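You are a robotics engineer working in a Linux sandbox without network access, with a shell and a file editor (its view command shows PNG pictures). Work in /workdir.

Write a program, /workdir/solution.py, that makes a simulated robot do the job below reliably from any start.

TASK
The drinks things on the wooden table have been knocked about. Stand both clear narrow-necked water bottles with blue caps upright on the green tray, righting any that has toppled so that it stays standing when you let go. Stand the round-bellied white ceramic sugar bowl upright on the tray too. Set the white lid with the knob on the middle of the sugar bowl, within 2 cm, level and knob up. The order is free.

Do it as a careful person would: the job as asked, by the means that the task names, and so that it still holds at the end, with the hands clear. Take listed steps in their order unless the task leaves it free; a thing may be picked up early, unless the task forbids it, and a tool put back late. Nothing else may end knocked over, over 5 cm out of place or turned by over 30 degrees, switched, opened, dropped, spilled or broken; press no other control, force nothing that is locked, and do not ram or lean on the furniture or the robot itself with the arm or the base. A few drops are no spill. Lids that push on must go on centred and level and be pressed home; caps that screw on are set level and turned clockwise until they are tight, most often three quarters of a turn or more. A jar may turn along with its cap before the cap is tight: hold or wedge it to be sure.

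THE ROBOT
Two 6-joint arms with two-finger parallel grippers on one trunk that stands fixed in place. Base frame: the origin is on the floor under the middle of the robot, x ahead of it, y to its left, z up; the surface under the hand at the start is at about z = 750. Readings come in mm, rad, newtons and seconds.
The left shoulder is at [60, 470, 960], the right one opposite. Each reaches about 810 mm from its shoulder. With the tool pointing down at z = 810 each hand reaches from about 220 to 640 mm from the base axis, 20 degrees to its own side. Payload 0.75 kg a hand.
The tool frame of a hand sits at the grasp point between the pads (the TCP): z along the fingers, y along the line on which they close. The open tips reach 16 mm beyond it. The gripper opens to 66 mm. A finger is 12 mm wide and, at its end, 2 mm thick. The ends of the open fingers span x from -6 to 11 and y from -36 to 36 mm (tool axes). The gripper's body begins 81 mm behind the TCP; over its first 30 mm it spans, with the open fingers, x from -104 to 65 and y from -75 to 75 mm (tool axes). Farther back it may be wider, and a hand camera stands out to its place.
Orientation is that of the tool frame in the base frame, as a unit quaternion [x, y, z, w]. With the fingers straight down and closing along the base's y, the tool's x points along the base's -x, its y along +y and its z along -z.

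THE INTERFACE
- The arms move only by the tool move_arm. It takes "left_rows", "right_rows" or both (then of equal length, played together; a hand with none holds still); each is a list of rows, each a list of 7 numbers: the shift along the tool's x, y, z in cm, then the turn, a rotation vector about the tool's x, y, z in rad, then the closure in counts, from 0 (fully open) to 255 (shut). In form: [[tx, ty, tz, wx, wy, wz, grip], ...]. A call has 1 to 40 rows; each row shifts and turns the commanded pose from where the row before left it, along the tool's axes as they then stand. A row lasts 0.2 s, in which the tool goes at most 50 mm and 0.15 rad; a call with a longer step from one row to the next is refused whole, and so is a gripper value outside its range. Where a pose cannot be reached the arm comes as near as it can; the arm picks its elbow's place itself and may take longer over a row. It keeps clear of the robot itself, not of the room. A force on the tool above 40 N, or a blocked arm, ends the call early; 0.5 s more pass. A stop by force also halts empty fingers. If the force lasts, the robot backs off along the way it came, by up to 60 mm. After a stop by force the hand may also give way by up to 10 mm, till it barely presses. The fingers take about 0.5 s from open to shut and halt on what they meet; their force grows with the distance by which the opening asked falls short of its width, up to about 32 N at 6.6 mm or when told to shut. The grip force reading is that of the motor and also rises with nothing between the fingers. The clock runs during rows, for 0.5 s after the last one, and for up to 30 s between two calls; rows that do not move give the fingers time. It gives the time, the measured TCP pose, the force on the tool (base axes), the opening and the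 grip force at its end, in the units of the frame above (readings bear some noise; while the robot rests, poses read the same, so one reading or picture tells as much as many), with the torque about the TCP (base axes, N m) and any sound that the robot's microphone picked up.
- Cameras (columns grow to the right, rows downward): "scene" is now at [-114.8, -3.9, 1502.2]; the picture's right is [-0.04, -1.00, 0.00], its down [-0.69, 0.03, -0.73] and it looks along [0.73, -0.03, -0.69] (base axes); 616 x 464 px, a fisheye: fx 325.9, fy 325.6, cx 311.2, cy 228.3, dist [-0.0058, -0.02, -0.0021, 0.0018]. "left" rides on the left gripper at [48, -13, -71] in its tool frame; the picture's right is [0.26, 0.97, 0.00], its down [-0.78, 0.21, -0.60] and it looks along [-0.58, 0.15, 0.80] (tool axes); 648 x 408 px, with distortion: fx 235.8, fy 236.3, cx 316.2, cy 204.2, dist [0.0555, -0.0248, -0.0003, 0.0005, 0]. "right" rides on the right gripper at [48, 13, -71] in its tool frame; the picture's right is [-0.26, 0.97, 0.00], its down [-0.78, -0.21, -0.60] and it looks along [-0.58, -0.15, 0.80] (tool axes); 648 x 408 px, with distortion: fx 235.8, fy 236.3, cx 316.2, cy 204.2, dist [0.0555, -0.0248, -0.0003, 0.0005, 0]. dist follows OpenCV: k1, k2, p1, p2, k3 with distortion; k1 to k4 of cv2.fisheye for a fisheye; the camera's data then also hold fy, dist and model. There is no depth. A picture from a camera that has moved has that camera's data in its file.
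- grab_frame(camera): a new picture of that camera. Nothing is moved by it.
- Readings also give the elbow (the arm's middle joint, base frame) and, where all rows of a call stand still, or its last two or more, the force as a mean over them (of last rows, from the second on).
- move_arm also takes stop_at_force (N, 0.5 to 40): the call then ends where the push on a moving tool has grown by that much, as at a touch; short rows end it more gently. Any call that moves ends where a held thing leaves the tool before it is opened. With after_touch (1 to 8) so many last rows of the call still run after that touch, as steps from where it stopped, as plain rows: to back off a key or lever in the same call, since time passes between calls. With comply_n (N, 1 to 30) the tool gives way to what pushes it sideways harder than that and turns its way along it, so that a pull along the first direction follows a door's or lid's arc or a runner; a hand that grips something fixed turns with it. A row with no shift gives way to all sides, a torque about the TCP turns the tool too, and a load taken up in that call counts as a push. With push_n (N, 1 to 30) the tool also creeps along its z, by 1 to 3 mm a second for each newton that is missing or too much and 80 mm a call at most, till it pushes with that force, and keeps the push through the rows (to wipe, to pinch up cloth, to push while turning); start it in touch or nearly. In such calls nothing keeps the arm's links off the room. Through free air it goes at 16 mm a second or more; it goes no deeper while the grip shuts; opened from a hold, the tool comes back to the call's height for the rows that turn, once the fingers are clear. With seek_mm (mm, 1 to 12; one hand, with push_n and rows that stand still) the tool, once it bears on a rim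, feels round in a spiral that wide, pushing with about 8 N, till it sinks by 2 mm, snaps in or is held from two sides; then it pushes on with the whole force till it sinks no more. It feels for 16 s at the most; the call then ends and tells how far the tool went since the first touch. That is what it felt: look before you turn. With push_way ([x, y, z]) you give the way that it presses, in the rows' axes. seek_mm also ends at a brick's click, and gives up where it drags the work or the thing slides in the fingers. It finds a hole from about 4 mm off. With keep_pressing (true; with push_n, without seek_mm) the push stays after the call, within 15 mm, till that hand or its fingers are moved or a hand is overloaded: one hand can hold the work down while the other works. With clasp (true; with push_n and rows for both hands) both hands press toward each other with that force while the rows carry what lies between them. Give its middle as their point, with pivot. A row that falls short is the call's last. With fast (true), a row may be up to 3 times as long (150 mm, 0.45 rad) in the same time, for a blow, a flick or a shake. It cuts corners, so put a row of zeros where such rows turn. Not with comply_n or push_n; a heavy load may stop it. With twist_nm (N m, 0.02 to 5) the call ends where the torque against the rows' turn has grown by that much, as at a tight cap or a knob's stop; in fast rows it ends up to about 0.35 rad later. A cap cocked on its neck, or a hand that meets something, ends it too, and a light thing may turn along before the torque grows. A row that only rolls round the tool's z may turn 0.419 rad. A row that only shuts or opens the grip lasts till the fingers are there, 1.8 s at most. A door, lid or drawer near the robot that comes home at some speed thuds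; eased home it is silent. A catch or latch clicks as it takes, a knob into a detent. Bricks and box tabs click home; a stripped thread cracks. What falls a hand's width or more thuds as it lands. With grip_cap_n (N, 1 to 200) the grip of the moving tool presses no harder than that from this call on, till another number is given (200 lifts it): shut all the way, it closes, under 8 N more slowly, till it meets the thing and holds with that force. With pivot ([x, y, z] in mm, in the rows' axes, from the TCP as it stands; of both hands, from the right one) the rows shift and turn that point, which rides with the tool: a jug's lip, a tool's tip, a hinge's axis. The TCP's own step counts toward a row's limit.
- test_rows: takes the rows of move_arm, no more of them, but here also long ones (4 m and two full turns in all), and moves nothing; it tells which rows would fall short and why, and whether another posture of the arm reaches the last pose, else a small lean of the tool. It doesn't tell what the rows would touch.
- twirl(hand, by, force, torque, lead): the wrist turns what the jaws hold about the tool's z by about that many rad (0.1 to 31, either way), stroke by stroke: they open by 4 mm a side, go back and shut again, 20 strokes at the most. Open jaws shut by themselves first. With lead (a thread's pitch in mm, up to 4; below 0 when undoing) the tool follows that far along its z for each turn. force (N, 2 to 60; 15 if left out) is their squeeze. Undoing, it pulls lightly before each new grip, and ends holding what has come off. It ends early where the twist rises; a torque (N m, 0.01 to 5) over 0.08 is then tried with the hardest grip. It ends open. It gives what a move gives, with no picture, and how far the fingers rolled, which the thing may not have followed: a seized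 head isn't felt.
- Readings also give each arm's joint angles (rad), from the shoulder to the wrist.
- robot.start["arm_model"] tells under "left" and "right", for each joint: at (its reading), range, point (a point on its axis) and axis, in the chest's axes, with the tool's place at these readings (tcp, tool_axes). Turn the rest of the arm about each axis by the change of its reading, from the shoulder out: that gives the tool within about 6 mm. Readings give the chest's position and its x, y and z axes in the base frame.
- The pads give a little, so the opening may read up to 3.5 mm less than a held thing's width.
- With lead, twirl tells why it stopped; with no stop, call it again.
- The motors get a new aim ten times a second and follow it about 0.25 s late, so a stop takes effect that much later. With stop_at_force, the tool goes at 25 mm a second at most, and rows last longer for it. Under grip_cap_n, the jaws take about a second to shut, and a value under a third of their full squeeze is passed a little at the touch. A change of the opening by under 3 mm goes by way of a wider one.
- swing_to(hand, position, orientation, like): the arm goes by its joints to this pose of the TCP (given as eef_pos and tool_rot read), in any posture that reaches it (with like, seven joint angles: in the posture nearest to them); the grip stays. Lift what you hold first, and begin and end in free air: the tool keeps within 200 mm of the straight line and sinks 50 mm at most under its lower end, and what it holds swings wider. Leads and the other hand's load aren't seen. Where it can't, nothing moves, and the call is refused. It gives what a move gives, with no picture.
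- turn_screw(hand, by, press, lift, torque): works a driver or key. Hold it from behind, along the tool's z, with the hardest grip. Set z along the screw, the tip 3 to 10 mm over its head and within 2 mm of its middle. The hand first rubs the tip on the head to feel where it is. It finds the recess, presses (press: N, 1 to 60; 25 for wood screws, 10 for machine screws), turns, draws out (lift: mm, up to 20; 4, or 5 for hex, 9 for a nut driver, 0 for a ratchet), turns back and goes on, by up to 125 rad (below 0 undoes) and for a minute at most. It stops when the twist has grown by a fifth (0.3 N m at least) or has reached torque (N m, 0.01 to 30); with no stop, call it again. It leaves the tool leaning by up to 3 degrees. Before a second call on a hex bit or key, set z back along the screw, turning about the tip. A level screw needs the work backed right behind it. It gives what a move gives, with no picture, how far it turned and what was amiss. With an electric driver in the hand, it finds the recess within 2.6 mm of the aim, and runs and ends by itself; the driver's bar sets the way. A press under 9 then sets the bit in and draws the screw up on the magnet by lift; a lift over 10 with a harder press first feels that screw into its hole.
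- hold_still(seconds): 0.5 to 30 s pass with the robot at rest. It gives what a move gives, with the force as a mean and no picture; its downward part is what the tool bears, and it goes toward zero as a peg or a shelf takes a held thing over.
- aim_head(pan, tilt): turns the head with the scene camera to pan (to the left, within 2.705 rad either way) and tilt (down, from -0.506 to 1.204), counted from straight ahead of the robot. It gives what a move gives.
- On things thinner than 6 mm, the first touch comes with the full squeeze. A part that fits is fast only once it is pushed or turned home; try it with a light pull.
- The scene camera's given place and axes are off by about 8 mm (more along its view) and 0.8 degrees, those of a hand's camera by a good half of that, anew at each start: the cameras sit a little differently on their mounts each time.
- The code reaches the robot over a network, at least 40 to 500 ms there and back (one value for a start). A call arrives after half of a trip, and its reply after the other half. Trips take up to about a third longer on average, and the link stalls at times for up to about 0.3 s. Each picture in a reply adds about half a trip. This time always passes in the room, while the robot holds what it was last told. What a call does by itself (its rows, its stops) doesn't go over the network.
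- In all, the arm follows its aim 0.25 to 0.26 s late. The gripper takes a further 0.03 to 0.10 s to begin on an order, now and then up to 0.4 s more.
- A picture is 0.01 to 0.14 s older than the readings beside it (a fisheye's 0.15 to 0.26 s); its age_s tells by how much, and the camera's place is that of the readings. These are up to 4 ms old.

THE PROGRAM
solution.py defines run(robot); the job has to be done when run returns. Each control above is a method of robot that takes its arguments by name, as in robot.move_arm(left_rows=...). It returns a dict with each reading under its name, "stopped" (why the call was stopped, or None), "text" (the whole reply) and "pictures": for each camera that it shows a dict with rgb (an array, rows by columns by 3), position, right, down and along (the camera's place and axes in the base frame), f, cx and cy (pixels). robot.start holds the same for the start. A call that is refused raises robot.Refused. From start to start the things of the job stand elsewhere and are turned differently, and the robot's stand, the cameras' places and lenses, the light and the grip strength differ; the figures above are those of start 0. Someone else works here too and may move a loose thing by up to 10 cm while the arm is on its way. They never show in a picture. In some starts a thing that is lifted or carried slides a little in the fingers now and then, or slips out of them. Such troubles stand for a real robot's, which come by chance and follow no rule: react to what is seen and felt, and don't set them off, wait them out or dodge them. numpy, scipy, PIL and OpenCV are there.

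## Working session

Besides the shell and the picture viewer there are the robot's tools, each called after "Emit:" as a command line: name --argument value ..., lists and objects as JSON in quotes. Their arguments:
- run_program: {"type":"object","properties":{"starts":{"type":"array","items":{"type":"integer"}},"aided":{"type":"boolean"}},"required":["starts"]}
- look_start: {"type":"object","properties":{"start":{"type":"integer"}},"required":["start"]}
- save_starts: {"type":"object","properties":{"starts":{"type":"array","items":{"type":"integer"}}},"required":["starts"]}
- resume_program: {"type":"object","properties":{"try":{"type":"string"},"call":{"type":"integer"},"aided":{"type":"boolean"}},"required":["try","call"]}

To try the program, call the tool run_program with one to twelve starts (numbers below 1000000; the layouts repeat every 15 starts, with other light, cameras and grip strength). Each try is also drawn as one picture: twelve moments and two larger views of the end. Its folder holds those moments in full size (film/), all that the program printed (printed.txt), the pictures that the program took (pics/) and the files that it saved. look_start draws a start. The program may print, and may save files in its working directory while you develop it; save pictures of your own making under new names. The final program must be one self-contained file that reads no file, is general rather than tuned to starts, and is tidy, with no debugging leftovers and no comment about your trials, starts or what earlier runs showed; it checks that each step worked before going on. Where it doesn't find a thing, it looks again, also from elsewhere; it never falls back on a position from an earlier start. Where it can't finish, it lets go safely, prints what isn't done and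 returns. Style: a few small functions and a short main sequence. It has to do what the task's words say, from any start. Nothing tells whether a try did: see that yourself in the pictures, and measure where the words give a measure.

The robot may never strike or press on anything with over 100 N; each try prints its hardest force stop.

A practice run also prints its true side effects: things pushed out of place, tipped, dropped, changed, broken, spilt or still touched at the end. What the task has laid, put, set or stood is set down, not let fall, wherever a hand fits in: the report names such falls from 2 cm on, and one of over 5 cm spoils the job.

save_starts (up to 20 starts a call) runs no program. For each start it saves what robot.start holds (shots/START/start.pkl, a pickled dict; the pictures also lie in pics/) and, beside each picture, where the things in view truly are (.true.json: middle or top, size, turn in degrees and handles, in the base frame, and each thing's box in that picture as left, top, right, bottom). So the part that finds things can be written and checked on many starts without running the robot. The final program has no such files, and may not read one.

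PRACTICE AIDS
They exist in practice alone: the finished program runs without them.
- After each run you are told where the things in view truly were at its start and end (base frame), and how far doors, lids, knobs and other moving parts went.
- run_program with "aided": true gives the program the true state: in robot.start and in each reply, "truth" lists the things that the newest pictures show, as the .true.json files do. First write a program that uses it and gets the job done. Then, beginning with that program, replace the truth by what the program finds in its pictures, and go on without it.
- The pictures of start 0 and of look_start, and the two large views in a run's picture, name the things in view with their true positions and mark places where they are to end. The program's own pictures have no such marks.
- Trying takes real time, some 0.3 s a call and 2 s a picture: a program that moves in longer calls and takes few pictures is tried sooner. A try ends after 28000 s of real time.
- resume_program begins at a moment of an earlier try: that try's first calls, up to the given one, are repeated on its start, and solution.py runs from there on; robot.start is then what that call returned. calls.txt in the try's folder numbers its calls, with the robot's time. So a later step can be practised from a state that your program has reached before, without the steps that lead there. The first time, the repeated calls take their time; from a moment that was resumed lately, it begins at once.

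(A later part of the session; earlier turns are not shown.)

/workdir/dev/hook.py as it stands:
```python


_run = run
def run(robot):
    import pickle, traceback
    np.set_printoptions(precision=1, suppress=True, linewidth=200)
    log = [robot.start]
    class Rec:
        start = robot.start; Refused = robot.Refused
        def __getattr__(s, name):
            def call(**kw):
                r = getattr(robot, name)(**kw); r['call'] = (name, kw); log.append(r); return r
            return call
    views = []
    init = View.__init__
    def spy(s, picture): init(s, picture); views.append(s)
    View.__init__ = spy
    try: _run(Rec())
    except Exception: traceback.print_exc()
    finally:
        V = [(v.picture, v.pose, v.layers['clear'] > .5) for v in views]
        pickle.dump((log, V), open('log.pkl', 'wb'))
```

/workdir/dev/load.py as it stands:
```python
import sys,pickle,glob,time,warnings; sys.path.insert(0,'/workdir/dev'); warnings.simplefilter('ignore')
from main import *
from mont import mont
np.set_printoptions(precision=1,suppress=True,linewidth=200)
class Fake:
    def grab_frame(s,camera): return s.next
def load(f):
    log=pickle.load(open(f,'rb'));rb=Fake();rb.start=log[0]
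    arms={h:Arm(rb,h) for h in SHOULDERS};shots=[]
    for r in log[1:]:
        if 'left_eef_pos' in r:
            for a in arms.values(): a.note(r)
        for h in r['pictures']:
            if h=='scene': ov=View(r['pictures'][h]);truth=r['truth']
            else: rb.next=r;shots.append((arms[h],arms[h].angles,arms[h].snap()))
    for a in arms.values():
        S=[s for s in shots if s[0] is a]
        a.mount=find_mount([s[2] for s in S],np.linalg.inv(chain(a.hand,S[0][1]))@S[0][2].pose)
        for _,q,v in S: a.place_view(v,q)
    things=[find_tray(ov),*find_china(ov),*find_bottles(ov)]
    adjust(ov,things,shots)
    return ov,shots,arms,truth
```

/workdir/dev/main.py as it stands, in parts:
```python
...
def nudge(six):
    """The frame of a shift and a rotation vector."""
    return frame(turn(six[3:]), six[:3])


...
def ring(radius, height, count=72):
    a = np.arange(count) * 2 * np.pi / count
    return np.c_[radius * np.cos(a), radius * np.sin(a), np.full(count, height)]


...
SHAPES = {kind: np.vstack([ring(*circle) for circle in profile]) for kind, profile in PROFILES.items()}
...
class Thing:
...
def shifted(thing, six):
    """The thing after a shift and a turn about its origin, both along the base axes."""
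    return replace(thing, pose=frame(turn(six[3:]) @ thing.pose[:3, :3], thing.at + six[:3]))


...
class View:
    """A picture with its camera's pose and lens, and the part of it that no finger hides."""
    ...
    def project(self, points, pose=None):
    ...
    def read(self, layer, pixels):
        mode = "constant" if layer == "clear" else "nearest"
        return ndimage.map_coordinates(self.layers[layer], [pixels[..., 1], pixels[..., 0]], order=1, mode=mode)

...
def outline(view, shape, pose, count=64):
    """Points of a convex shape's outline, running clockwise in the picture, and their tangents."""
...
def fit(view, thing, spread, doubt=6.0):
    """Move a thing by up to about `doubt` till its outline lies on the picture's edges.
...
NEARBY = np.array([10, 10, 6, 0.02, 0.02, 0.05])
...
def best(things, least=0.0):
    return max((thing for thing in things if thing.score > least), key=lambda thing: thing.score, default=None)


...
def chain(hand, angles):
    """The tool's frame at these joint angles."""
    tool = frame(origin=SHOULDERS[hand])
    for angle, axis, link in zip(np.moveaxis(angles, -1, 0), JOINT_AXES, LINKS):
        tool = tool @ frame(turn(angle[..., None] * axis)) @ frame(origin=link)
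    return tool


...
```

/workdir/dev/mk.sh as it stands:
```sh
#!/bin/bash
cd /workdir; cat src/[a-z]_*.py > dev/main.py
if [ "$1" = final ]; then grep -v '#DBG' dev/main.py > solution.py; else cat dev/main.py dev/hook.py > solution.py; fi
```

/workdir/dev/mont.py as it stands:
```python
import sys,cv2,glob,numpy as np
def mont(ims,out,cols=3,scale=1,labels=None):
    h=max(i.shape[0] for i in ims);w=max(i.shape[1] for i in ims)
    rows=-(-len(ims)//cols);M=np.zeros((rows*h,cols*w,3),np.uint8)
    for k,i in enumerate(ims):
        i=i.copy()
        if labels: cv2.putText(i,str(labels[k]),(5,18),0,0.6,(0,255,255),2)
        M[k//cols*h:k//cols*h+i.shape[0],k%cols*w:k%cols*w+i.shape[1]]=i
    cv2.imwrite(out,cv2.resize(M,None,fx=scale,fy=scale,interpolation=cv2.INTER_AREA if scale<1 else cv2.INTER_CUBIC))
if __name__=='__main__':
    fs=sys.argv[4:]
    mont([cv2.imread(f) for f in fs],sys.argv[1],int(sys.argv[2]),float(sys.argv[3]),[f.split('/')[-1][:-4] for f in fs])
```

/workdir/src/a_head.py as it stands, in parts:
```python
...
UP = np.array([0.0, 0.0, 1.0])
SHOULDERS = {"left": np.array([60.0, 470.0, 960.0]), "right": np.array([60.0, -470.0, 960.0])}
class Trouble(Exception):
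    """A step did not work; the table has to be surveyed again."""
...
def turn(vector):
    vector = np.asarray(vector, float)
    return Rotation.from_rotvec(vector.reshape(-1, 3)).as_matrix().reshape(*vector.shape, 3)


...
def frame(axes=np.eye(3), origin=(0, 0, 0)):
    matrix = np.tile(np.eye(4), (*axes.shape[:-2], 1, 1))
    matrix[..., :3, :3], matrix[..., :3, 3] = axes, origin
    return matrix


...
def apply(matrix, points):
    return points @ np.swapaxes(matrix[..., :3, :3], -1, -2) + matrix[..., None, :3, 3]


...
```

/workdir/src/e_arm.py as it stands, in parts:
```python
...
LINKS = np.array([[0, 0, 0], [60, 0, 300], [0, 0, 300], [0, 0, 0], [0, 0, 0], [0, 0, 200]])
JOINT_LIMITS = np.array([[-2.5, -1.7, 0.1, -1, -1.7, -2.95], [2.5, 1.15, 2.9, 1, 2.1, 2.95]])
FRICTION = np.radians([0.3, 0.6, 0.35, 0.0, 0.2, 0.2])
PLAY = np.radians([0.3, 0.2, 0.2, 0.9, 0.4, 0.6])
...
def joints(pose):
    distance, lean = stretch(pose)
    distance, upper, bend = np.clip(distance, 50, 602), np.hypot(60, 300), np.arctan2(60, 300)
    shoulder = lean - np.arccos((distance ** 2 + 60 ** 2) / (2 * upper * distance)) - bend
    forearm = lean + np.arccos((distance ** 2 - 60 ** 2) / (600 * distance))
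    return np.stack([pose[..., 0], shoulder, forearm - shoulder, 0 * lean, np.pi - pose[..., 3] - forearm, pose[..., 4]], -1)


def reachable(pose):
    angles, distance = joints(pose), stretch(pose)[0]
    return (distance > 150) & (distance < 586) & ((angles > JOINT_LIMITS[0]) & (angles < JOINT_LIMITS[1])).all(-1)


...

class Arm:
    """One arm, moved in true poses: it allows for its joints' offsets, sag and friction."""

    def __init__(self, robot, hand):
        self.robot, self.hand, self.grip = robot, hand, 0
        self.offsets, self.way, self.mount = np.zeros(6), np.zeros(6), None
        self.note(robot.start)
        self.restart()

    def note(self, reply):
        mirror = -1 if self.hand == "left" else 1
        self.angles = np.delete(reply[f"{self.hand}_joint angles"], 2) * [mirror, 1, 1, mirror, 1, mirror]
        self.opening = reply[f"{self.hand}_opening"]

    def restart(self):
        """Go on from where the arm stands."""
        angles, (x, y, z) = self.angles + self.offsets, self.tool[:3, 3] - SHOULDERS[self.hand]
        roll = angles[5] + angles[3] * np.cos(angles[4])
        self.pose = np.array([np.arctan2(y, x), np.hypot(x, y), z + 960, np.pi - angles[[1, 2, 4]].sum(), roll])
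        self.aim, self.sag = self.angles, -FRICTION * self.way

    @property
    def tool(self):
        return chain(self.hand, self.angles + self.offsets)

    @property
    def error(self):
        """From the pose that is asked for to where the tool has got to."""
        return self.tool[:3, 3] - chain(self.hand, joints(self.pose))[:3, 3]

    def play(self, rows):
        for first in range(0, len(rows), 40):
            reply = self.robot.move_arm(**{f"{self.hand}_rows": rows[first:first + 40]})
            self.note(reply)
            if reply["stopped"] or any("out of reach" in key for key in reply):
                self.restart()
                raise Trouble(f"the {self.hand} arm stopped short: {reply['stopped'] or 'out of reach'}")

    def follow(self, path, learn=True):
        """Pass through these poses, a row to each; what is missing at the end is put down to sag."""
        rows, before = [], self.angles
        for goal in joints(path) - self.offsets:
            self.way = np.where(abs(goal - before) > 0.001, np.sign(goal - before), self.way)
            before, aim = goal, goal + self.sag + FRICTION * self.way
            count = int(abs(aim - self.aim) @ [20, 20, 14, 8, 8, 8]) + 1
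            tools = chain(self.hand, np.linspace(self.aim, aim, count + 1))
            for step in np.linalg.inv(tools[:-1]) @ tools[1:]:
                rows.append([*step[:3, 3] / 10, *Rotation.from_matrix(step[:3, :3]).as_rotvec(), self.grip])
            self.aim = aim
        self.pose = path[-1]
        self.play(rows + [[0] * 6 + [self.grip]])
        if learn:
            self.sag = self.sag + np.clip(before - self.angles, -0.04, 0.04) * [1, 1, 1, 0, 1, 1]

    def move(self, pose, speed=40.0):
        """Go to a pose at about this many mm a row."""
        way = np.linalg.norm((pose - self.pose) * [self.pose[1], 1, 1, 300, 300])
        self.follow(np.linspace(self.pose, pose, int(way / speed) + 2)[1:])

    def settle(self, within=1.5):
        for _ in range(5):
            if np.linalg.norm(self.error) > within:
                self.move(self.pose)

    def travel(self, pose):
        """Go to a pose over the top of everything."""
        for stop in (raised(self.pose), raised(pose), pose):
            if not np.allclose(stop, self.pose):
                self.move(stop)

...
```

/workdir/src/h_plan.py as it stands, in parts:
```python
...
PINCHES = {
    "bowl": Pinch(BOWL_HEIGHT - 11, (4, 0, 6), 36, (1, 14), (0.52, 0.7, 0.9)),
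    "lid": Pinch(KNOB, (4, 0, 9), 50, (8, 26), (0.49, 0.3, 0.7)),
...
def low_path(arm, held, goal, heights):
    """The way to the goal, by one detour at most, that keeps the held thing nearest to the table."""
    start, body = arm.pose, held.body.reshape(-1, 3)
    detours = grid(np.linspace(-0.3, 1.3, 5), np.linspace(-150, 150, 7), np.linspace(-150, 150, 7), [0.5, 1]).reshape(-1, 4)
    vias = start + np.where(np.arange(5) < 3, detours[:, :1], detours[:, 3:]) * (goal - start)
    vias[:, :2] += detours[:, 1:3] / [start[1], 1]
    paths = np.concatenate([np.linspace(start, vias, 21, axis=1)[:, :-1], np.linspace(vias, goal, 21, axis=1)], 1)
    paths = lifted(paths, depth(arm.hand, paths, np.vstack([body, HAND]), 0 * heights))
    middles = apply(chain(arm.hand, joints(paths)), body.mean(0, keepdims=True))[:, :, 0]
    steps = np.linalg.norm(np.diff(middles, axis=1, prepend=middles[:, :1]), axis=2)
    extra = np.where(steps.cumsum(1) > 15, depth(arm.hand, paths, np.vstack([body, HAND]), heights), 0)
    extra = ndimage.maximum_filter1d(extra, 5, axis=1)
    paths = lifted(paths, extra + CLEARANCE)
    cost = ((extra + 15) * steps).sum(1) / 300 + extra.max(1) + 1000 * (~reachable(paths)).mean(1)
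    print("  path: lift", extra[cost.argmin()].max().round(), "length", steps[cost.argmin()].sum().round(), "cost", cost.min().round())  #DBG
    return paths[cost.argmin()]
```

View /workdir/v/a.png

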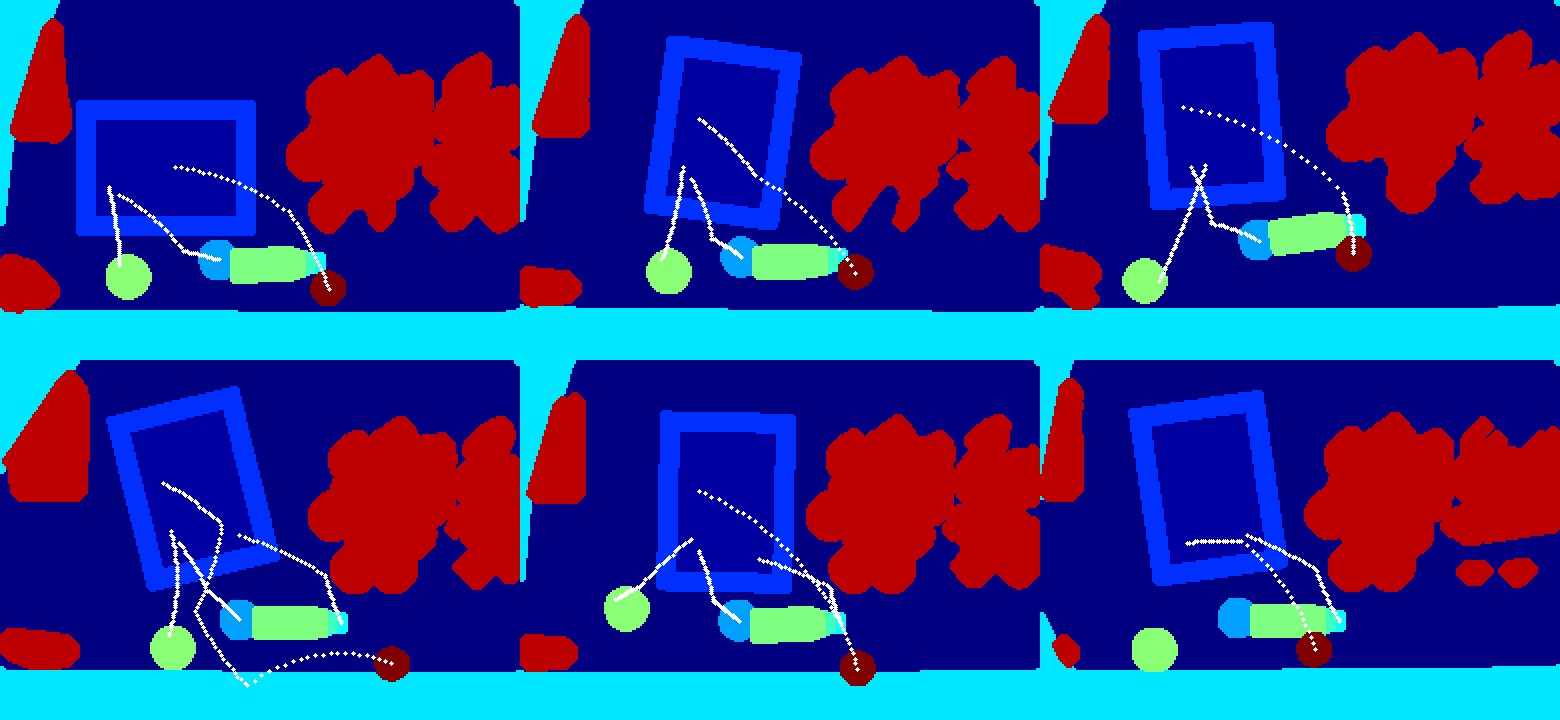

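```bash
cd /workdir && sed -i 's/(0.52, 0.7, 0.9))/(0.52, 0.35, 0.7, 0.9))/; s/cost = ((extra + 15) \* steps)/cost = ((extra + 15 + 150 * (heights[cells(middles)] == DECK)) * steps)/' src/h_plan.py && sed -i 's/(distance > 150)/(distance > 140)/; s/1.15, 2.9, 1, 2.1/1.15, 2.95, 1, 2.1/' src/e_arm.py && dev/mk.sh
```

```text
(no output)
```

Emit:
run_program --starts '[0]'

```text
start 0: the program ran to its end; ended at 549 s after 261 calls; force stops 0; side effects: none; picture: runs/006_start0/film.png
truly, at the start (base frame, mm): water bottle middle [340.0, -50.0, 782.0], turned 1.0 degrees; canteen tray top [702.0, 209.0, 754.0], turned 96.0 degrees; water bottle middle [314.0, -265.0, 856.0], turned 145.0 degrees; sugar bowl middle [409.0, 275.0, 782.0], turned -71.0 degrees; sugar bowl lid middle [351.0, 98.0, 768.0], turned -90.0 degrees; lid middle [314.0, -265.0, 960.0], turned 145.0 degrees; lid middle [343.0, -153.0, 782.0], turned 1.0 degrees; cup lid middle [478.0, -190.0, 765.0], turned -68.0 degrees; cup lid middle [478.0, -190.0, 759.0], turned 75.0 degrees; cup lid middle [481.0, -252.0, 782.0], turned -161.0 degrees; cup lid middle [567.0, -216.0, 771.0], turned -166.0 degrees; cup lid middle [478.0, -285.0, 759.0], turned 123.0 degrees; cup lid middle [609.0, -133.0, 765.0], turned -143.0 degrees; cup lid middle [609.0, -133.0, 759.0], turned 141.0 degrees; paper cup middle [270.0, 540.0, 805.0], turned -110.0 degrees; cup lid middle [582.0, -274.0, 799.0], turned -157.0 degrees
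truly, at the end (base frame, mm): water bottle middle [340.0, -50.0, 782.0], turned 1.0 degrees; canteen tray top [699.0, 216.0, 754.0], turned 97.0 degrees; water bottle middle [314.0, -265.0, 856.0], turned 145.0 degrees; sugar bowl middle [570.0, 333.0, 786.0], turned -35.0 degrees; sugar bowl lid middle [351.0, 98.0, 768.0], turned -90.0 degrees; lid middle [314.0, -265.0, 960.0], turned 145.0 degrees; paper cup middle [270.0, 540.0, 805.0], turned -110.0 degrees; small basket lid middle [500.0, 746.0, 1036.0], turned -88.0 degrees; small lidded basket middle [500.0, 746.0, 992.0], turned -88.0 degrees; medium basket lid middle [500.0, 738.0, 948.0], turned -94.0 degrees; cup lid middle [478.0, -485.0, 765.0], turned -110.0 degrees; cup lid middle [478.0, -485.0, 759.0], turned -83.0 degrees; paper cup middle [250.0, 700.0, 805.0], turned -90.0 degrees; cup lid middle [507.0, -578.0, 782.0], turned -75.0 degrees; cup lid middle [560.0, -510.0, 801.0], turned -154.0 degrees; medium lidded basket middle [500.0, 738.0, 898.0], turned -94.0 degrees
truly, parts that move: near box clip turns from 0 (shut) to 100 (open) degrees: -0 at the start, -0 to -0 on the way, -0 at the end
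np.float64(0.83)) err [0.7 2.5 1.1]
  see bowl (array([ 0.7, -0.5, -0.2]), np.float64(0.7)) err [0.9 0.5 0.9]
  see bowl None err [ 0.7  0.7 -0.4]
Trouble: the bowl is not where it was
survey tray[703, 207, 750]0.79 bowl[412, 273, 750]0.92 lid[354, 97, 750]0.95 bottle[316, -263, 959]0.97 bottle[346, -153, 782]0.89
move bowl left pitch 0.52 side 1 to [620. 320. 754.]
  see bowl (array([-1.3,  4.3, -1.1]), np.float64(0.83)) err [1.8 2.4 1.7]
  see bowl (array([-0.7, -0.5, -0.7]), np.float64(0.74)) err [-2.9 -2.2 -1.9]
  see bowl None err [ 0.6 -4.4  0.6]
Trouble: the bowl is not where it was
survey tray[702, 208, 750]0.81 bowl[412, 273, 750]0.93 lid[354, 97, 750]0.94 bottle[316, -263, 959]0.97 bottle[346, -153, 782]0.89
move bowl left pitch 0.52 side 1 to [620. 320. 754.]
  see bowl (array([-2.6,  4. , -1.8]), np.float64(0.82)) err [ 0.7  0.6 -0.4]
  see bowl (array([ 0.6, -0.6,  0.2]), np.float64(0.72)) err [-2.8 -2.6 -1.5]
  see bowl None err [ 1.3  1.3 -0.5]
Trouble: the bowl is not where it was
survey tray[702, 208, 750]0.80 bowl[412, 273, 750]0.92 lid[354, 97, 750]0.94 bottle[316, -263, 959]0.98 bottle[346, -153, 782]0.89
move bowl left pitch 0.52 side 1 to [620. 320. 754.]
  see bowl (array([-1.7,  3.6, -1.3]), np.float64(0.83)) err [2.  3.1 0.4]
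  see bowl (array([0.8, 0. , 0.1]), np.float64(0.73)) err [-0.4  0.9 -1.1]
  see bowl None err [ 1.2  0.2 -0.4]
Trouble: the bowl is not where it was
survey tray[703, 207, 750]0.80 bowl[412, 273, 750]0.92 lid[354, 97, 750]0.95 bottle[316, -264, 959]0.97 bottle[346, -153, 782]0.89
move bowl left pitch 0.52 side 1 to [620. 320. 754.]
  see bowl (array([-2.1,  4. , -1.8]), np.float64(0.83)) err [ 1.3  2.6 -0.2]
  see bowl (array([ 0.5, -0.3,  0.1]), np.float64(0.73)) err [ 0.6  1.1 -0.8]
  see bowl None err [1.3 1.8 0.2]
Trouble: the bowl is not where it was
survey tray[702, 208, 750]0.80 bowl[412, 273, 750]0.92 lid[354, 97, 750]0.95 bottle[316, -263, 959]0.98 bottle[346, -153, 782]0.89
move bowl left pitch 0.52 side 1 to [620. 320. 754.]
  see bowl (array([-1.6,  3.9, -1.4]), np.float64(0.83)) err [0.1 0.5 1. ]
  see bowl (array([ 0. , -0.6,  0.3]), np.float64(0.7)) err [-0.2 -0.9  0.3]
  see bowl (array([ 1.4, -0. ,  0.3]), np.float64(0.67)) err [-3.4 -1.5 -2.1]
  gripped 4.7 err [1.5 0.2 0.9]
  path: lift 22.0 length 215.0 cost 43.0
    carry 4.0 [ 1.7 -0.2  9.5]
    carry 4.0 [-1.9  0.4 -8.8]
    carry 3.9 [ 0.6 -2.9  9.9]
    carry 5.2 [-0.6 -0.8  0.1]
    carry 4.7 [4.3 1.  5.1]
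    down 4 [ 2.6 -1.7 10.9]
```

```bash
cd /workdir && head -8 runs/006_start0/printed.txt; cat > dev/pics.py <<'E'
import sys,pickle,cv2,numpy as np; sys.path.insert(0,'/workdir/dev')
from mont import mont
log,V=pickle.load(open(f'/workdir/runs/{sys.argv[1]}/log.pkl','rb'))
P=[(i,k,p) for i,r in enumerate(log) if i for k,p in r['pictures'].items()]
if len(sys.argv)==2: print(' '.join(f'{n}:{k[0]}{i}' for n,(i,k,p) in enumerate(P)))
else:
    idx=eval('np.r_['+sys.argv[2]+']')
    mont([P[n][2]['rgb'][...,::-1] for n in idx],'/workdir/v/a.png',int(sys.argv[3]) if len(sys.argv)>3 else 3,float(sys.argv[4]) if len(sys.argv)>4 else .8,[f'{n}:{P[n][0]}' for n in idx])
E
python dev/pics.py 006_start0; python dev/pics.py 006_start0 8,9,10,-3,-2,-1
```

```text
calib [[-1.6, -0.5, 1.4, 3.6, -3.3, 4.1], [0.9, -0.9, 1.3, -0.2, -3.3, 1.9]] [96, 99, 97, 96, 100, 96, 96]
survey tray[702, 208, 750]0.80 bowl[412, 273, 750]0.92 lid[354, 97, 750]0.94 bottle[316, -264, 959]0.98 bottle[346, -153, 782]0.87
move bowl left pitch 0.52 side 1 to [620. 320. 754.]
  see bowl (array([-1.3,  4. , -0.8]), np.float64(0.82)) err [ 0.2 -0.6  2.5]
  see bowl (array([-0.2, -0.7, -0.5]), np.float64(0.7)) err [-1.5 -2.1  0. ]
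  see bowl None err [-1.8 -2.7 -0.6]
Trouble: the bowl is not where it was
survey tray[702, 208, 750]0.79 bowl[412, 273, 750]0.92 lid[354, 97, 750]0.94 bottle[316, -263, 959]0.97 bottle[346, -153, 782]0.88
0:s7 1:l10 2:l14 3:l20 4:r26 5:r30 6:r36 7:s41 8:l51 9:l58 10:l65 11:s71 12:l81 13:l88 14:l95 15:s101 16:l111 17:l118 18:l125 19:s131 20:l139 21:l146 22:l153 23:s159 24:l169 25:l173 26:l176 27:s182 28:l192 29:l198 30:l205 31:s211 32:l219 33:l222 34:l229 35:l251 36:l256
```

View /workdir/v/a.png

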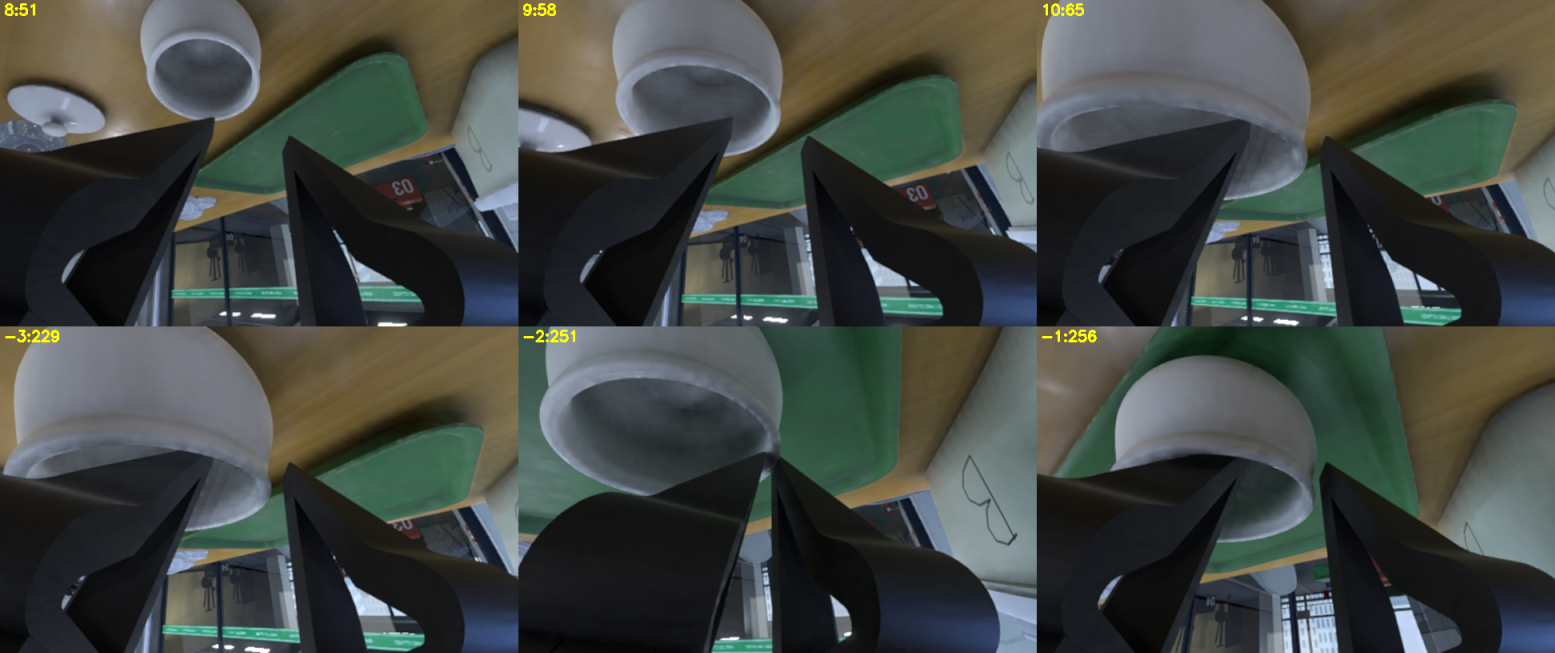

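```bash
cd /workdir && cat > dev/joints.py <<'E'
import sys,pickle; sys.path.insert(0,'/workdir/dev')
from main import *
from scipy.optimize import least_squares
np.set_printoptions(precision=2,suppress=True,linewidth=200)
log,V=pickle.load(open(f'/workdir/runs/{sys.argv[1]}/log.pkl','rb'))
h=sys.argv[2];a,b=int(sys.argv[3]),int(sys.argv[4]);m=-1 if h=='left' else 1
Q=lambda r:np.delete(r[h+'_joint angles'],2)*[m,1,1,m,1,m]
T=chain(h,Q(log[0]));pq=Q(log[0]);pc=pq
for i,r in enumerate(log[1:],1):
    rows=r['call'][1].get(h+'_rows')
    if not rows: continue
    for w in rows: T=T@nudge(np.r_[np.array(w[:3])*10,w[3:6]])
    q=Q(r)
    def f(x):
        D=np.linalg.inv(T)@chain(h,x);return np.r_[D[:3,3],300*Rotation.from_matrix(D[:3,:3]).as_rotvec()]
    c=least_squares(f,q).x
    if a<=i<=b: print(i,len(rows),'dcmd',np.degrees(c-pc)[[0,1,2,4]],'dq',np.degrees(q-pq)[[0,1,2,4]],'q-c',np.degrees(q-c),'F',np.round(r[h+'_wrist_force']),r[h+'_opening'])
    pq,pc=q,c
E
python dev/joints.py 006_start0 left 213 257
```

```text
213 30 dcmd [-26.52  14.21  -0.26 -31.34] dq [-27.1   13.18   0.   -30.83] q-c [ 0.1  -0.65  0.65 -0.09  0.19 -0.56] F [-10.   6.  -6.] 36.0
214 23 dcmd [  1.55  14.15  29.92 -43.48] dq [  1.49  14.44  28.93 -43.6 ] q-c [ 0.04 -0.35 -0.33  0.14  0.07 -0.13] F [2. 2. 8.] 36.0
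215 3 dcmd [-1.14 -1.49  0.28  0.52] dq [-0.8   0.    0.17  0.4 ] q-c [ 0.37  1.14 -0.45 -0.95 -0.05  0.88] F [10. -4. -6.] 36.0
216 2 dcmd [ 0.86 -0.29  0.11 -0.68] dq [ 0.11  0.    0.11 -0.46] q-c [-0.38  1.43 -0.44 -0.55  0.17  0.51] F [11. -6. -3.] 36.0
217 2 dcmd [ 0.15 -0.29 -0.    0.58] dq [ 0.17 -0.11  0.    0.4 ] q-c [-0.35  1.61 -0.44 -0.49 -0.   -0.09] F [ 7. -5. -8.] 36.0
218 2 dcmd [-0.02 -0.18 -0.   -0.62] dq [ 0.11 -0.4   0.11 -0.34] q-c [-0.21  1.39 -0.33 -0.38  0.28 -0.  ] F [10. -6. -5.] 36.0
220 10 dcmd [ 0.31 11.74 -2.64 -8.37] dq [ 0.17 10.03 -2.23 -8.25] q-c [-0.35 -0.33  0.08  0.03  0.4  -0.03] F [-10.   5.   5.] 36.0
221 2 dcmd [ 0.13  0.52  0.99 -0.12] dq [ 0.    0.46  0.4  -0.4 ] q-c [-0.48 -0.38 -0.5   0.03  0.12 -0.23] F [ 1. -1.  6.] 36.0
223 7 dcmd [ 0.08  8.49 -4.16 -4.81] dq [ 0.23  8.42 -3.27 -4.7 ] q-c [-0.33 -0.46  0.39 -1.35  0.23  1.04] F [-9.  3.  7.] 36.0
224 2 dcmd [-0.75  0.07 -0.19 -0.11] dq [-0.63  0.11 -0.52  0.06] q-c [-0.21 -0.41  0.06  0.71  0.4  -1.06] F [-10.   4.   3.] 36.0
225 3 dcmd [ 1.08 -0.04  1.02 -0.17] dq [ 0.92  0.    0.69 -0.46] q-c [-0.37 -0.37 -0.28 -1.18  0.12  1.01] F [ 3. -1.  6.] 36.0
226 3 dcmd [-1.04 -0.04 -1.06  0.69] dq [-0.69  0.06 -0.4   0.46] q-c [-0.02 -0.27  0.39 -1.87 -0.11  1.64] F [-8.  3.  6.] 36.0
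227 2 dcmd [ 0.85 -1.3   0.04 -0.57] dq [ 0.57  0.   -0.17 -0.69] q-c [-0.29  1.03  0.18 -0.66 -0.23  0.45] F [ 3. -2. -4.] 36.0
228 2 dcmd [-0.92 -0.1   0.91  0.92] dq [-0.69  0.    0.46  0.63] q-c [-0.06  1.13 -0.28 -0.49 -0.52  0.12] F [ 8. -3. -6.] 36.0
230 2 dcmd [ 0.96 -0.04 -1.24  0.12] dq [ 0.8   0.   -0.4   0.17] q-c [-0.21  1.17  0.56 -0.95 -0.47  0.49] F [-4.  0. -8.] 36.0
231 2 dcmd [-1.04 -0.04 -0.14 -0.05] dq [-0.8  -0.06 -0.4   0.4 ] q-c [ 0.03  1.16  0.3  -0.15 -0.02  0.18] F [-3.  3. -8.] 36.0
232 2 dcmd [ 0.96  0.01  0.96 -0.85] dq [ 0.8   0.    0.4  -0.57] q-c [-0.13  1.15 -0.26 -1.98  0.26  1.87] F [10. -5. -4.] 36.0
233 2 dcmd [-1.04  0.01 -0.84  0.52] dq [-0.52  0.   -0.17  0.06] q-c [ 0.4   1.14  0.4  -3.76 -0.2   3.97] F [-4.  2. -7.] 36.0
234 2 dcmd [0.67 0.01 0.03 0.06] dq [ 0.11  0.   -0.11  0.11] q-c [-0.16  1.12  0.26 -2.55 -0.15  2.85] F [-3.  0. -6.] 36.0
235 1 dcmd [-0.  0. -0. -0.] dq [ 0.11  0.    0.   -0.11] q-c [-0.04  1.12  0.26 -1.18 -0.27  0.79] F [-2.  0. -1.] 4.7
236 4 dcmd [-0.64 -2.56 -0.19  2.86] dq [-0.8  -1.72 -0.4   3.5 ] q-c [-0.2   1.97  0.04 -1.18  0.36  1.34] F [ -2.  -2. -14.] 4.6
237 3 dcmd [ 1.25 -0.84  0.91 -0.92] dq [ 1.09 -0.69  0.23 -0.46] q-c [-0.36  2.13 -0.64 -0.55  0.82  0.45] F [ 13.  -7. -10.] 4.6
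238 10 dcmd [ 2.81  4.6  -6.97  3.23] dq [ 2.92  2.01 -5.9   2.46] q-c [-0.24 -0.47  0.43 -0.78  0.05  0.3 ] F [-11.   5.   5.] 4.0
239 12 dcmd [ 3.13  0.9  -7.57  7.06] dq [ 3.27  3.21 -7.62  7.05] q-c [-0.11  1.85  0.38 -1.18  0.05  0.75] F [-1. -1. -5.] 4.0
240 9 dcmd [ 2.36  5.24 -9.    4.1 ] dq [ 2.23  2.86 -9.    4.35] q-c [-0.24 -0.53  0.39 -1.18  0.3   1.02] F [-16.   2.   3.] 3.9
241 10 dcmd [  1.86   8.01 -12.27   5.36] dq [  1.89   7.91 -12.09   5.21] q-c [-0.21 -0.63  0.57 -0.78  0.15  0.13] F [-17.   2.   3.] 5.2
242 13 dcmd [  1.71   9.42 -13.6    4.44] dq [  2.01   9.4  -14.44   4.7 ] q-c [ 0.09 -0.65 -0.27 -0.66  0.42  0.55] F [-19.   3.   6.] 4.7
243 3 dcmd [-0.9   0.62  1.71 -1.43] dq [-0.23  0.    1.2  -2.01] q-c [ 0.76 -1.28 -0.77 -0.66 -0.16  0.78] F [12.  1. 14.] 4.7
244 2 dcmd [-0.07  0.62 -0.9   1.38] dq [-0.11  0.23 -0.46  1.03] q-c [ 0.71 -1.67 -0.34 -0.49 -0.5   0.11] F [-11.   5.  12.] 4.7
245 2 dcmd [ 0.05  0.39  0.96 -0.06] dq [ 0.   -0.11  0.06 -0.23] q-c [ 0.67 -2.18 -1.24 -0.38 -0.68  0.12] F [16.  0. 19.] 4.7
246 2 dcmd [0.05 0.51 0.21 0.17] dq [0. 0. 0. 0.] q-c [ 0.62 -2.69 -1.45 -0.38 -0.85  0.13] F [12.  1. 24.] 4.7
247 2 dcmd [0.05 0.51 0.21 0.17] dq [0. 0. 0. 0.] q-c [ 0.57 -3.2  -1.65 -0.38 -1.03  0.14] F [15. -0. 26.] 4.7
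248 2 dcmd [0.05 0.51 0.21 0.17] dq [0. 0. 0. 0.] q-c [ 0.53 -3.71 -1.86 -0.26 -1.2  -0.02] F [ 5.  2. 26.] 4.7
249 2 dcmd [ 0.05  0.92  0.3  -0.73] dq [0. 0. 0. 0.] q-c [ 0.48 -4.63 -2.16 -0.38 -0.47  0.33] F [ 5.  1. 33.] 4.7
250 2 dcmd [-0.   -0.51 -0.12  1.03] dq [-0.06  0.    0.    0.11] q-c [ 0.42 -4.12 -2.04 -0.26 -1.39  0.39] F [ 2.  1. 28.] 4.7
252 1 dcmd [ 0.  0. -0.  0.] dq [0.   0.17 0.   0.52] q-c [ 0.42 -3.95 -2.04 -0.26 -0.87  0.33] F [ 8.  1. 28.] 6.0
253 3 dcmd [ 0. -0.  0. -0.] dq [-0.29  3.09  1.2   1.09] q-c [ 0.14 -0.85 -0.83 -0.55  0.22 -0.07] F [-2.  2. 10.] 18.2
254 1 dcmd [ 0. -0.  0. -0.] dq [ 0.17  0.   -0.06  0.  ] q-c [ 0.31 -0.85 -0.89 -0.95  0.22  0.33] F [-2.  0. 10.] 35.6
255 17 dcmd [  0.6  -12.59  11.88  -0.48] dq [ 0.17 -9.8  12.66 -1.2 ] q-c [-0.12  1.94 -0.1  -0.66 -0.5  -0.01] F [16. -4. -7.] 36.3
257 23 dcmd [  0.05  -9.55 -35.19  40.49] dq [  0.34 -11.69 -34.66  41.08] q-c [ 0.18 -0.2   0.42 -0.38  0.08 -0.  ] F [-22.   4. -11.] 36.3
```

View /workdir/runs/006_start0/film.png

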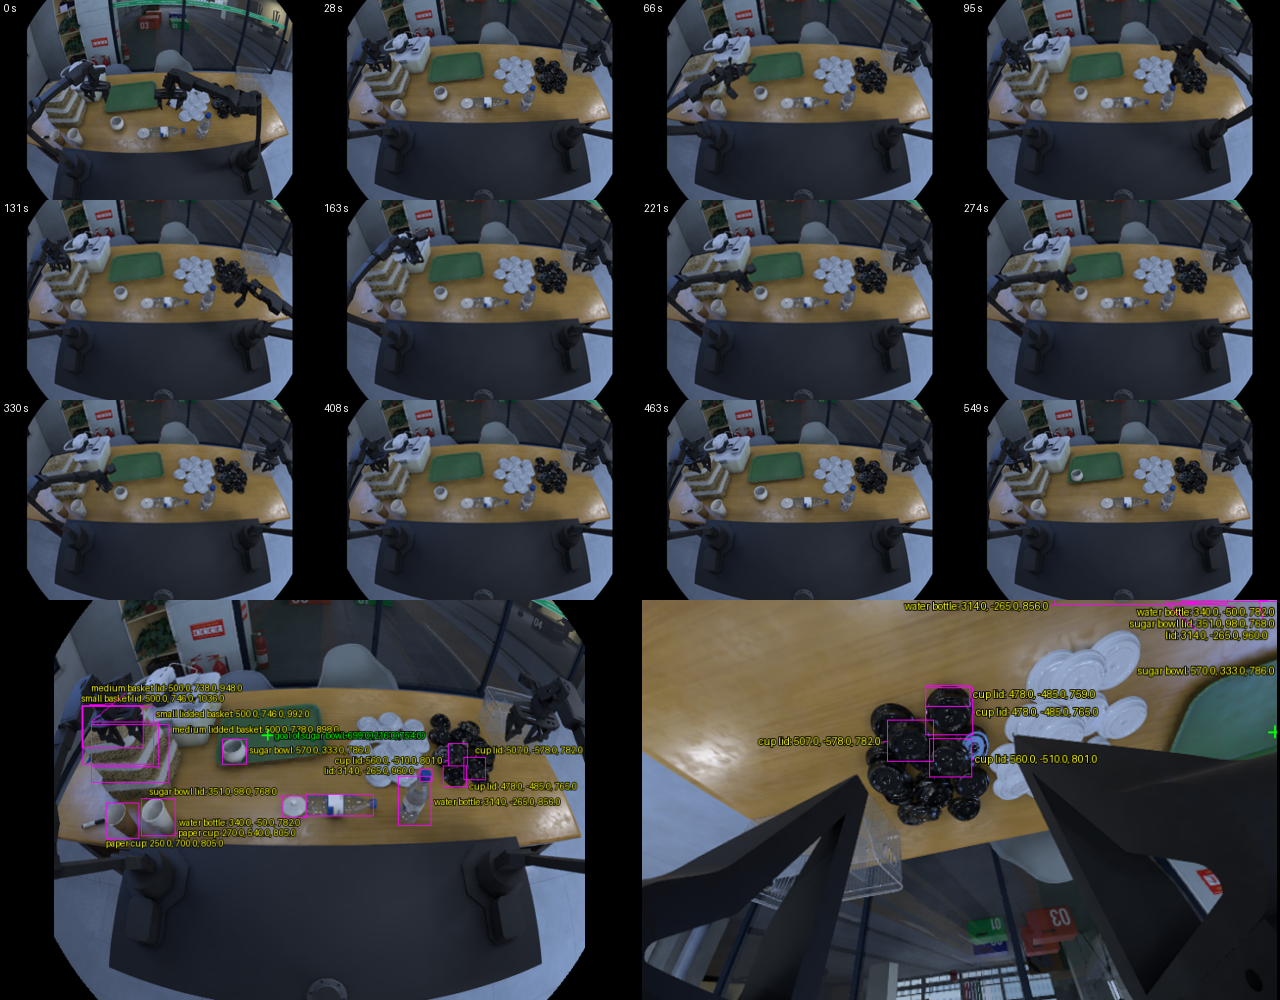

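```bash
cd /workdir && python - <<'E'
s=open('src/e_arm.py').read()
s=s.replace('FRICTION = np.radians([0.3, 0.6, 0.35, 0.0, 0.2, 0.2])','''LEADS = np.radians([[-0.15, -0.8, -0.3, 0, -0.15, -0.2], [0.15, 0.4, 0.3, 0, 0.15, 0.2]])
NEAR_ENOUGH = np.radians([0.12, 0.12, 0.17, 1, 0.35, 0.6])''')
a=s.index('class Arm');b=s.index('    def move(')
s=s[:a]+'''class Arm:
    """One arm, moved in true poses.

    A joint trails its command by a lead that depends on the way it turns and is learnt on the go."""

    def __init__(self, robot, hand):
        self.robot, self.hand, self.grip = robot, hand, 0
        self.offsets, self.mount = np.zeros(6), None
        self.note(robot.start)
        self.restart()

    def note(self, reply):
        mirror = -1 if self.hand == "left" else 1
        self.angles = np.delete(reply[f"{self.hand}_joint angles"], 2) * [mirror, 1, 1, mirror, 1, mirror]
        self.opening = reply[f"{self.hand}_opening"]

    def restart(self):
        """Go on from where the arm stands."""
        self.pose, self.aim = self.reached, self.angles
        self.leads, self.rising = LEADS.copy(), np.zeros(6, int)

    @property
    def tool(self):
        return chain(self.hand, self.angles + self.offsets)

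    @property
    def reached(self):
        x, y, z = self.tool[:3, 3] - SHOULDERS[self.hand]
        axes = turn(UP * -np.arctan2(y, x)) @ self.tool[:3, :3]
        pitch, roll = np.arctan2(axes[0, 2], -axes[2, 2]), np.arctan2(axes[1, 0], axes[1, 1])
        return np.array([np.arctan2(y, x), np.hypot(x, y), z + 960, pitch, roll])

    @property
    def error(self):
        """How far the tool is aside from, beyond and above the pose that is asked for."""
        return (self.reached - self.pose)[:3] * [self.pose[1], 1, 1]

    def play(self, rows):
        for first in range(0, len(rows), 40):
            reply = self.robot.move_arm(**{f"{self.hand}_rows": rows[first:first + 40]})
            self.note(reply)
            if reply["stopped"] or any("out of reach" in key for key in reply):
                self.restart()
                raise Trouble(f"the {self.hand} arm stopped short: {reply['stopped'] or 'out of reach'}")

    def follow(self, path, learn=True):
        """Pass through these poses, with a row or more to each."""
        rows, before = [], joints(self.reached)
        for goal in joints(path):
            moves = abs(goal - before) > NEAR_ENOUGH
            self.rising, before = np.where(moves, goal > before, self.rising), np.where(moves, goal, before)
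            aim = goal - self.offsets + self.leads[self.rising, range(6)]
            count = int(abs(aim - self.aim) @ [20, 20, 14, 8, 8, 8]) + 1
            tools, self.aim = chain(self.hand, np.linspace(self.aim, aim, count + 1)), aim
            for step in np.linalg.inv(tools[:-1]) @ tools[1:]:
                rows.append([*step[:3, 3] / 10, *Rotation.from_matrix(step[:3, :3]).as_rotvec(), self.grip])
        self.pose = path[-1]
        self.play(rows + [[0] * 6 + [self.grip]])
        short = joints(self.pose) - joints(self.reached)
        self.leads[self.rising, range(6)] += learn * (abs(short) > NEAR_ENOUGH) * np.clip(short, -0.02, 0.02)

'''+s[b:]
open('src/e_arm.py','w').write(s)
E
dev/mk.sh; cat > dev/t_fit.py <<'E'
from load import *
log,V=pickle.load(open('runs/006_start0/log.pkl','rb'))
P=[p for r in log[1:] for p in r['pictures'].values()]
def view(n):
    pic,pose,clear=[v for v in V if v[0] is P[n]][0];v=View(pic);v.pose=pose;v.layers['clear']=clear.astype(np.float32);return v
ims=[]
b=Thing('bowl',frame(origin=[410.5,277,749]))
for n in (8,9,10,35):
    v=view(n)
    if n==35:
        b=Thing('bowl',frame(origin=[620,320,754]));c=[fit(v,shifted(b,np.r_[np.random.randn(3)*8,0,0,0]),[10,10,10,.2,.2,0],10) for _ in range(20)];t=best(c)
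    else: t=fit(v,b,NEARBY)
    print(t.at,t.axis*57,t.score)
    im=v.picture['rgb'][...,::-1].copy();im[...,2][v.layers['clear']==0]+=50;im=cv2.resize(im,None,fx=2,fy=2)
    for p in v.project(apply(t.pose,outline(v,SHAPES[t.kind],t.pose,128)[0])): cv2.circle(im,tuple((p*2+.5).round().astype(int)),1,(0,0,255),-1)
    for p in v.project(t.at+ring(33,65)@t.pose[:3,:3].T): cv2.circle(im,tuple((p*2+.5).round().astype(int)),1,(255,0,0),-1)
    ims.append(im[:520,:800])
mont(ims,'v/a.png',2,1)
E
python dev/t_fit.py
```

```text
[410.6 277.  749.1] [ 0.   0.1 57. ] 0.8255412593882357
[410.5 276.5 748.7] [-0.2  0.3 57. ] 0.7087355488275585
[411.  276.5 749.5] [-0.5  0.4 57. ] 0.520553151296522
[625.2 319.3 752.5] [-1.1  1.4 57. ] 0.5753509362756107
```

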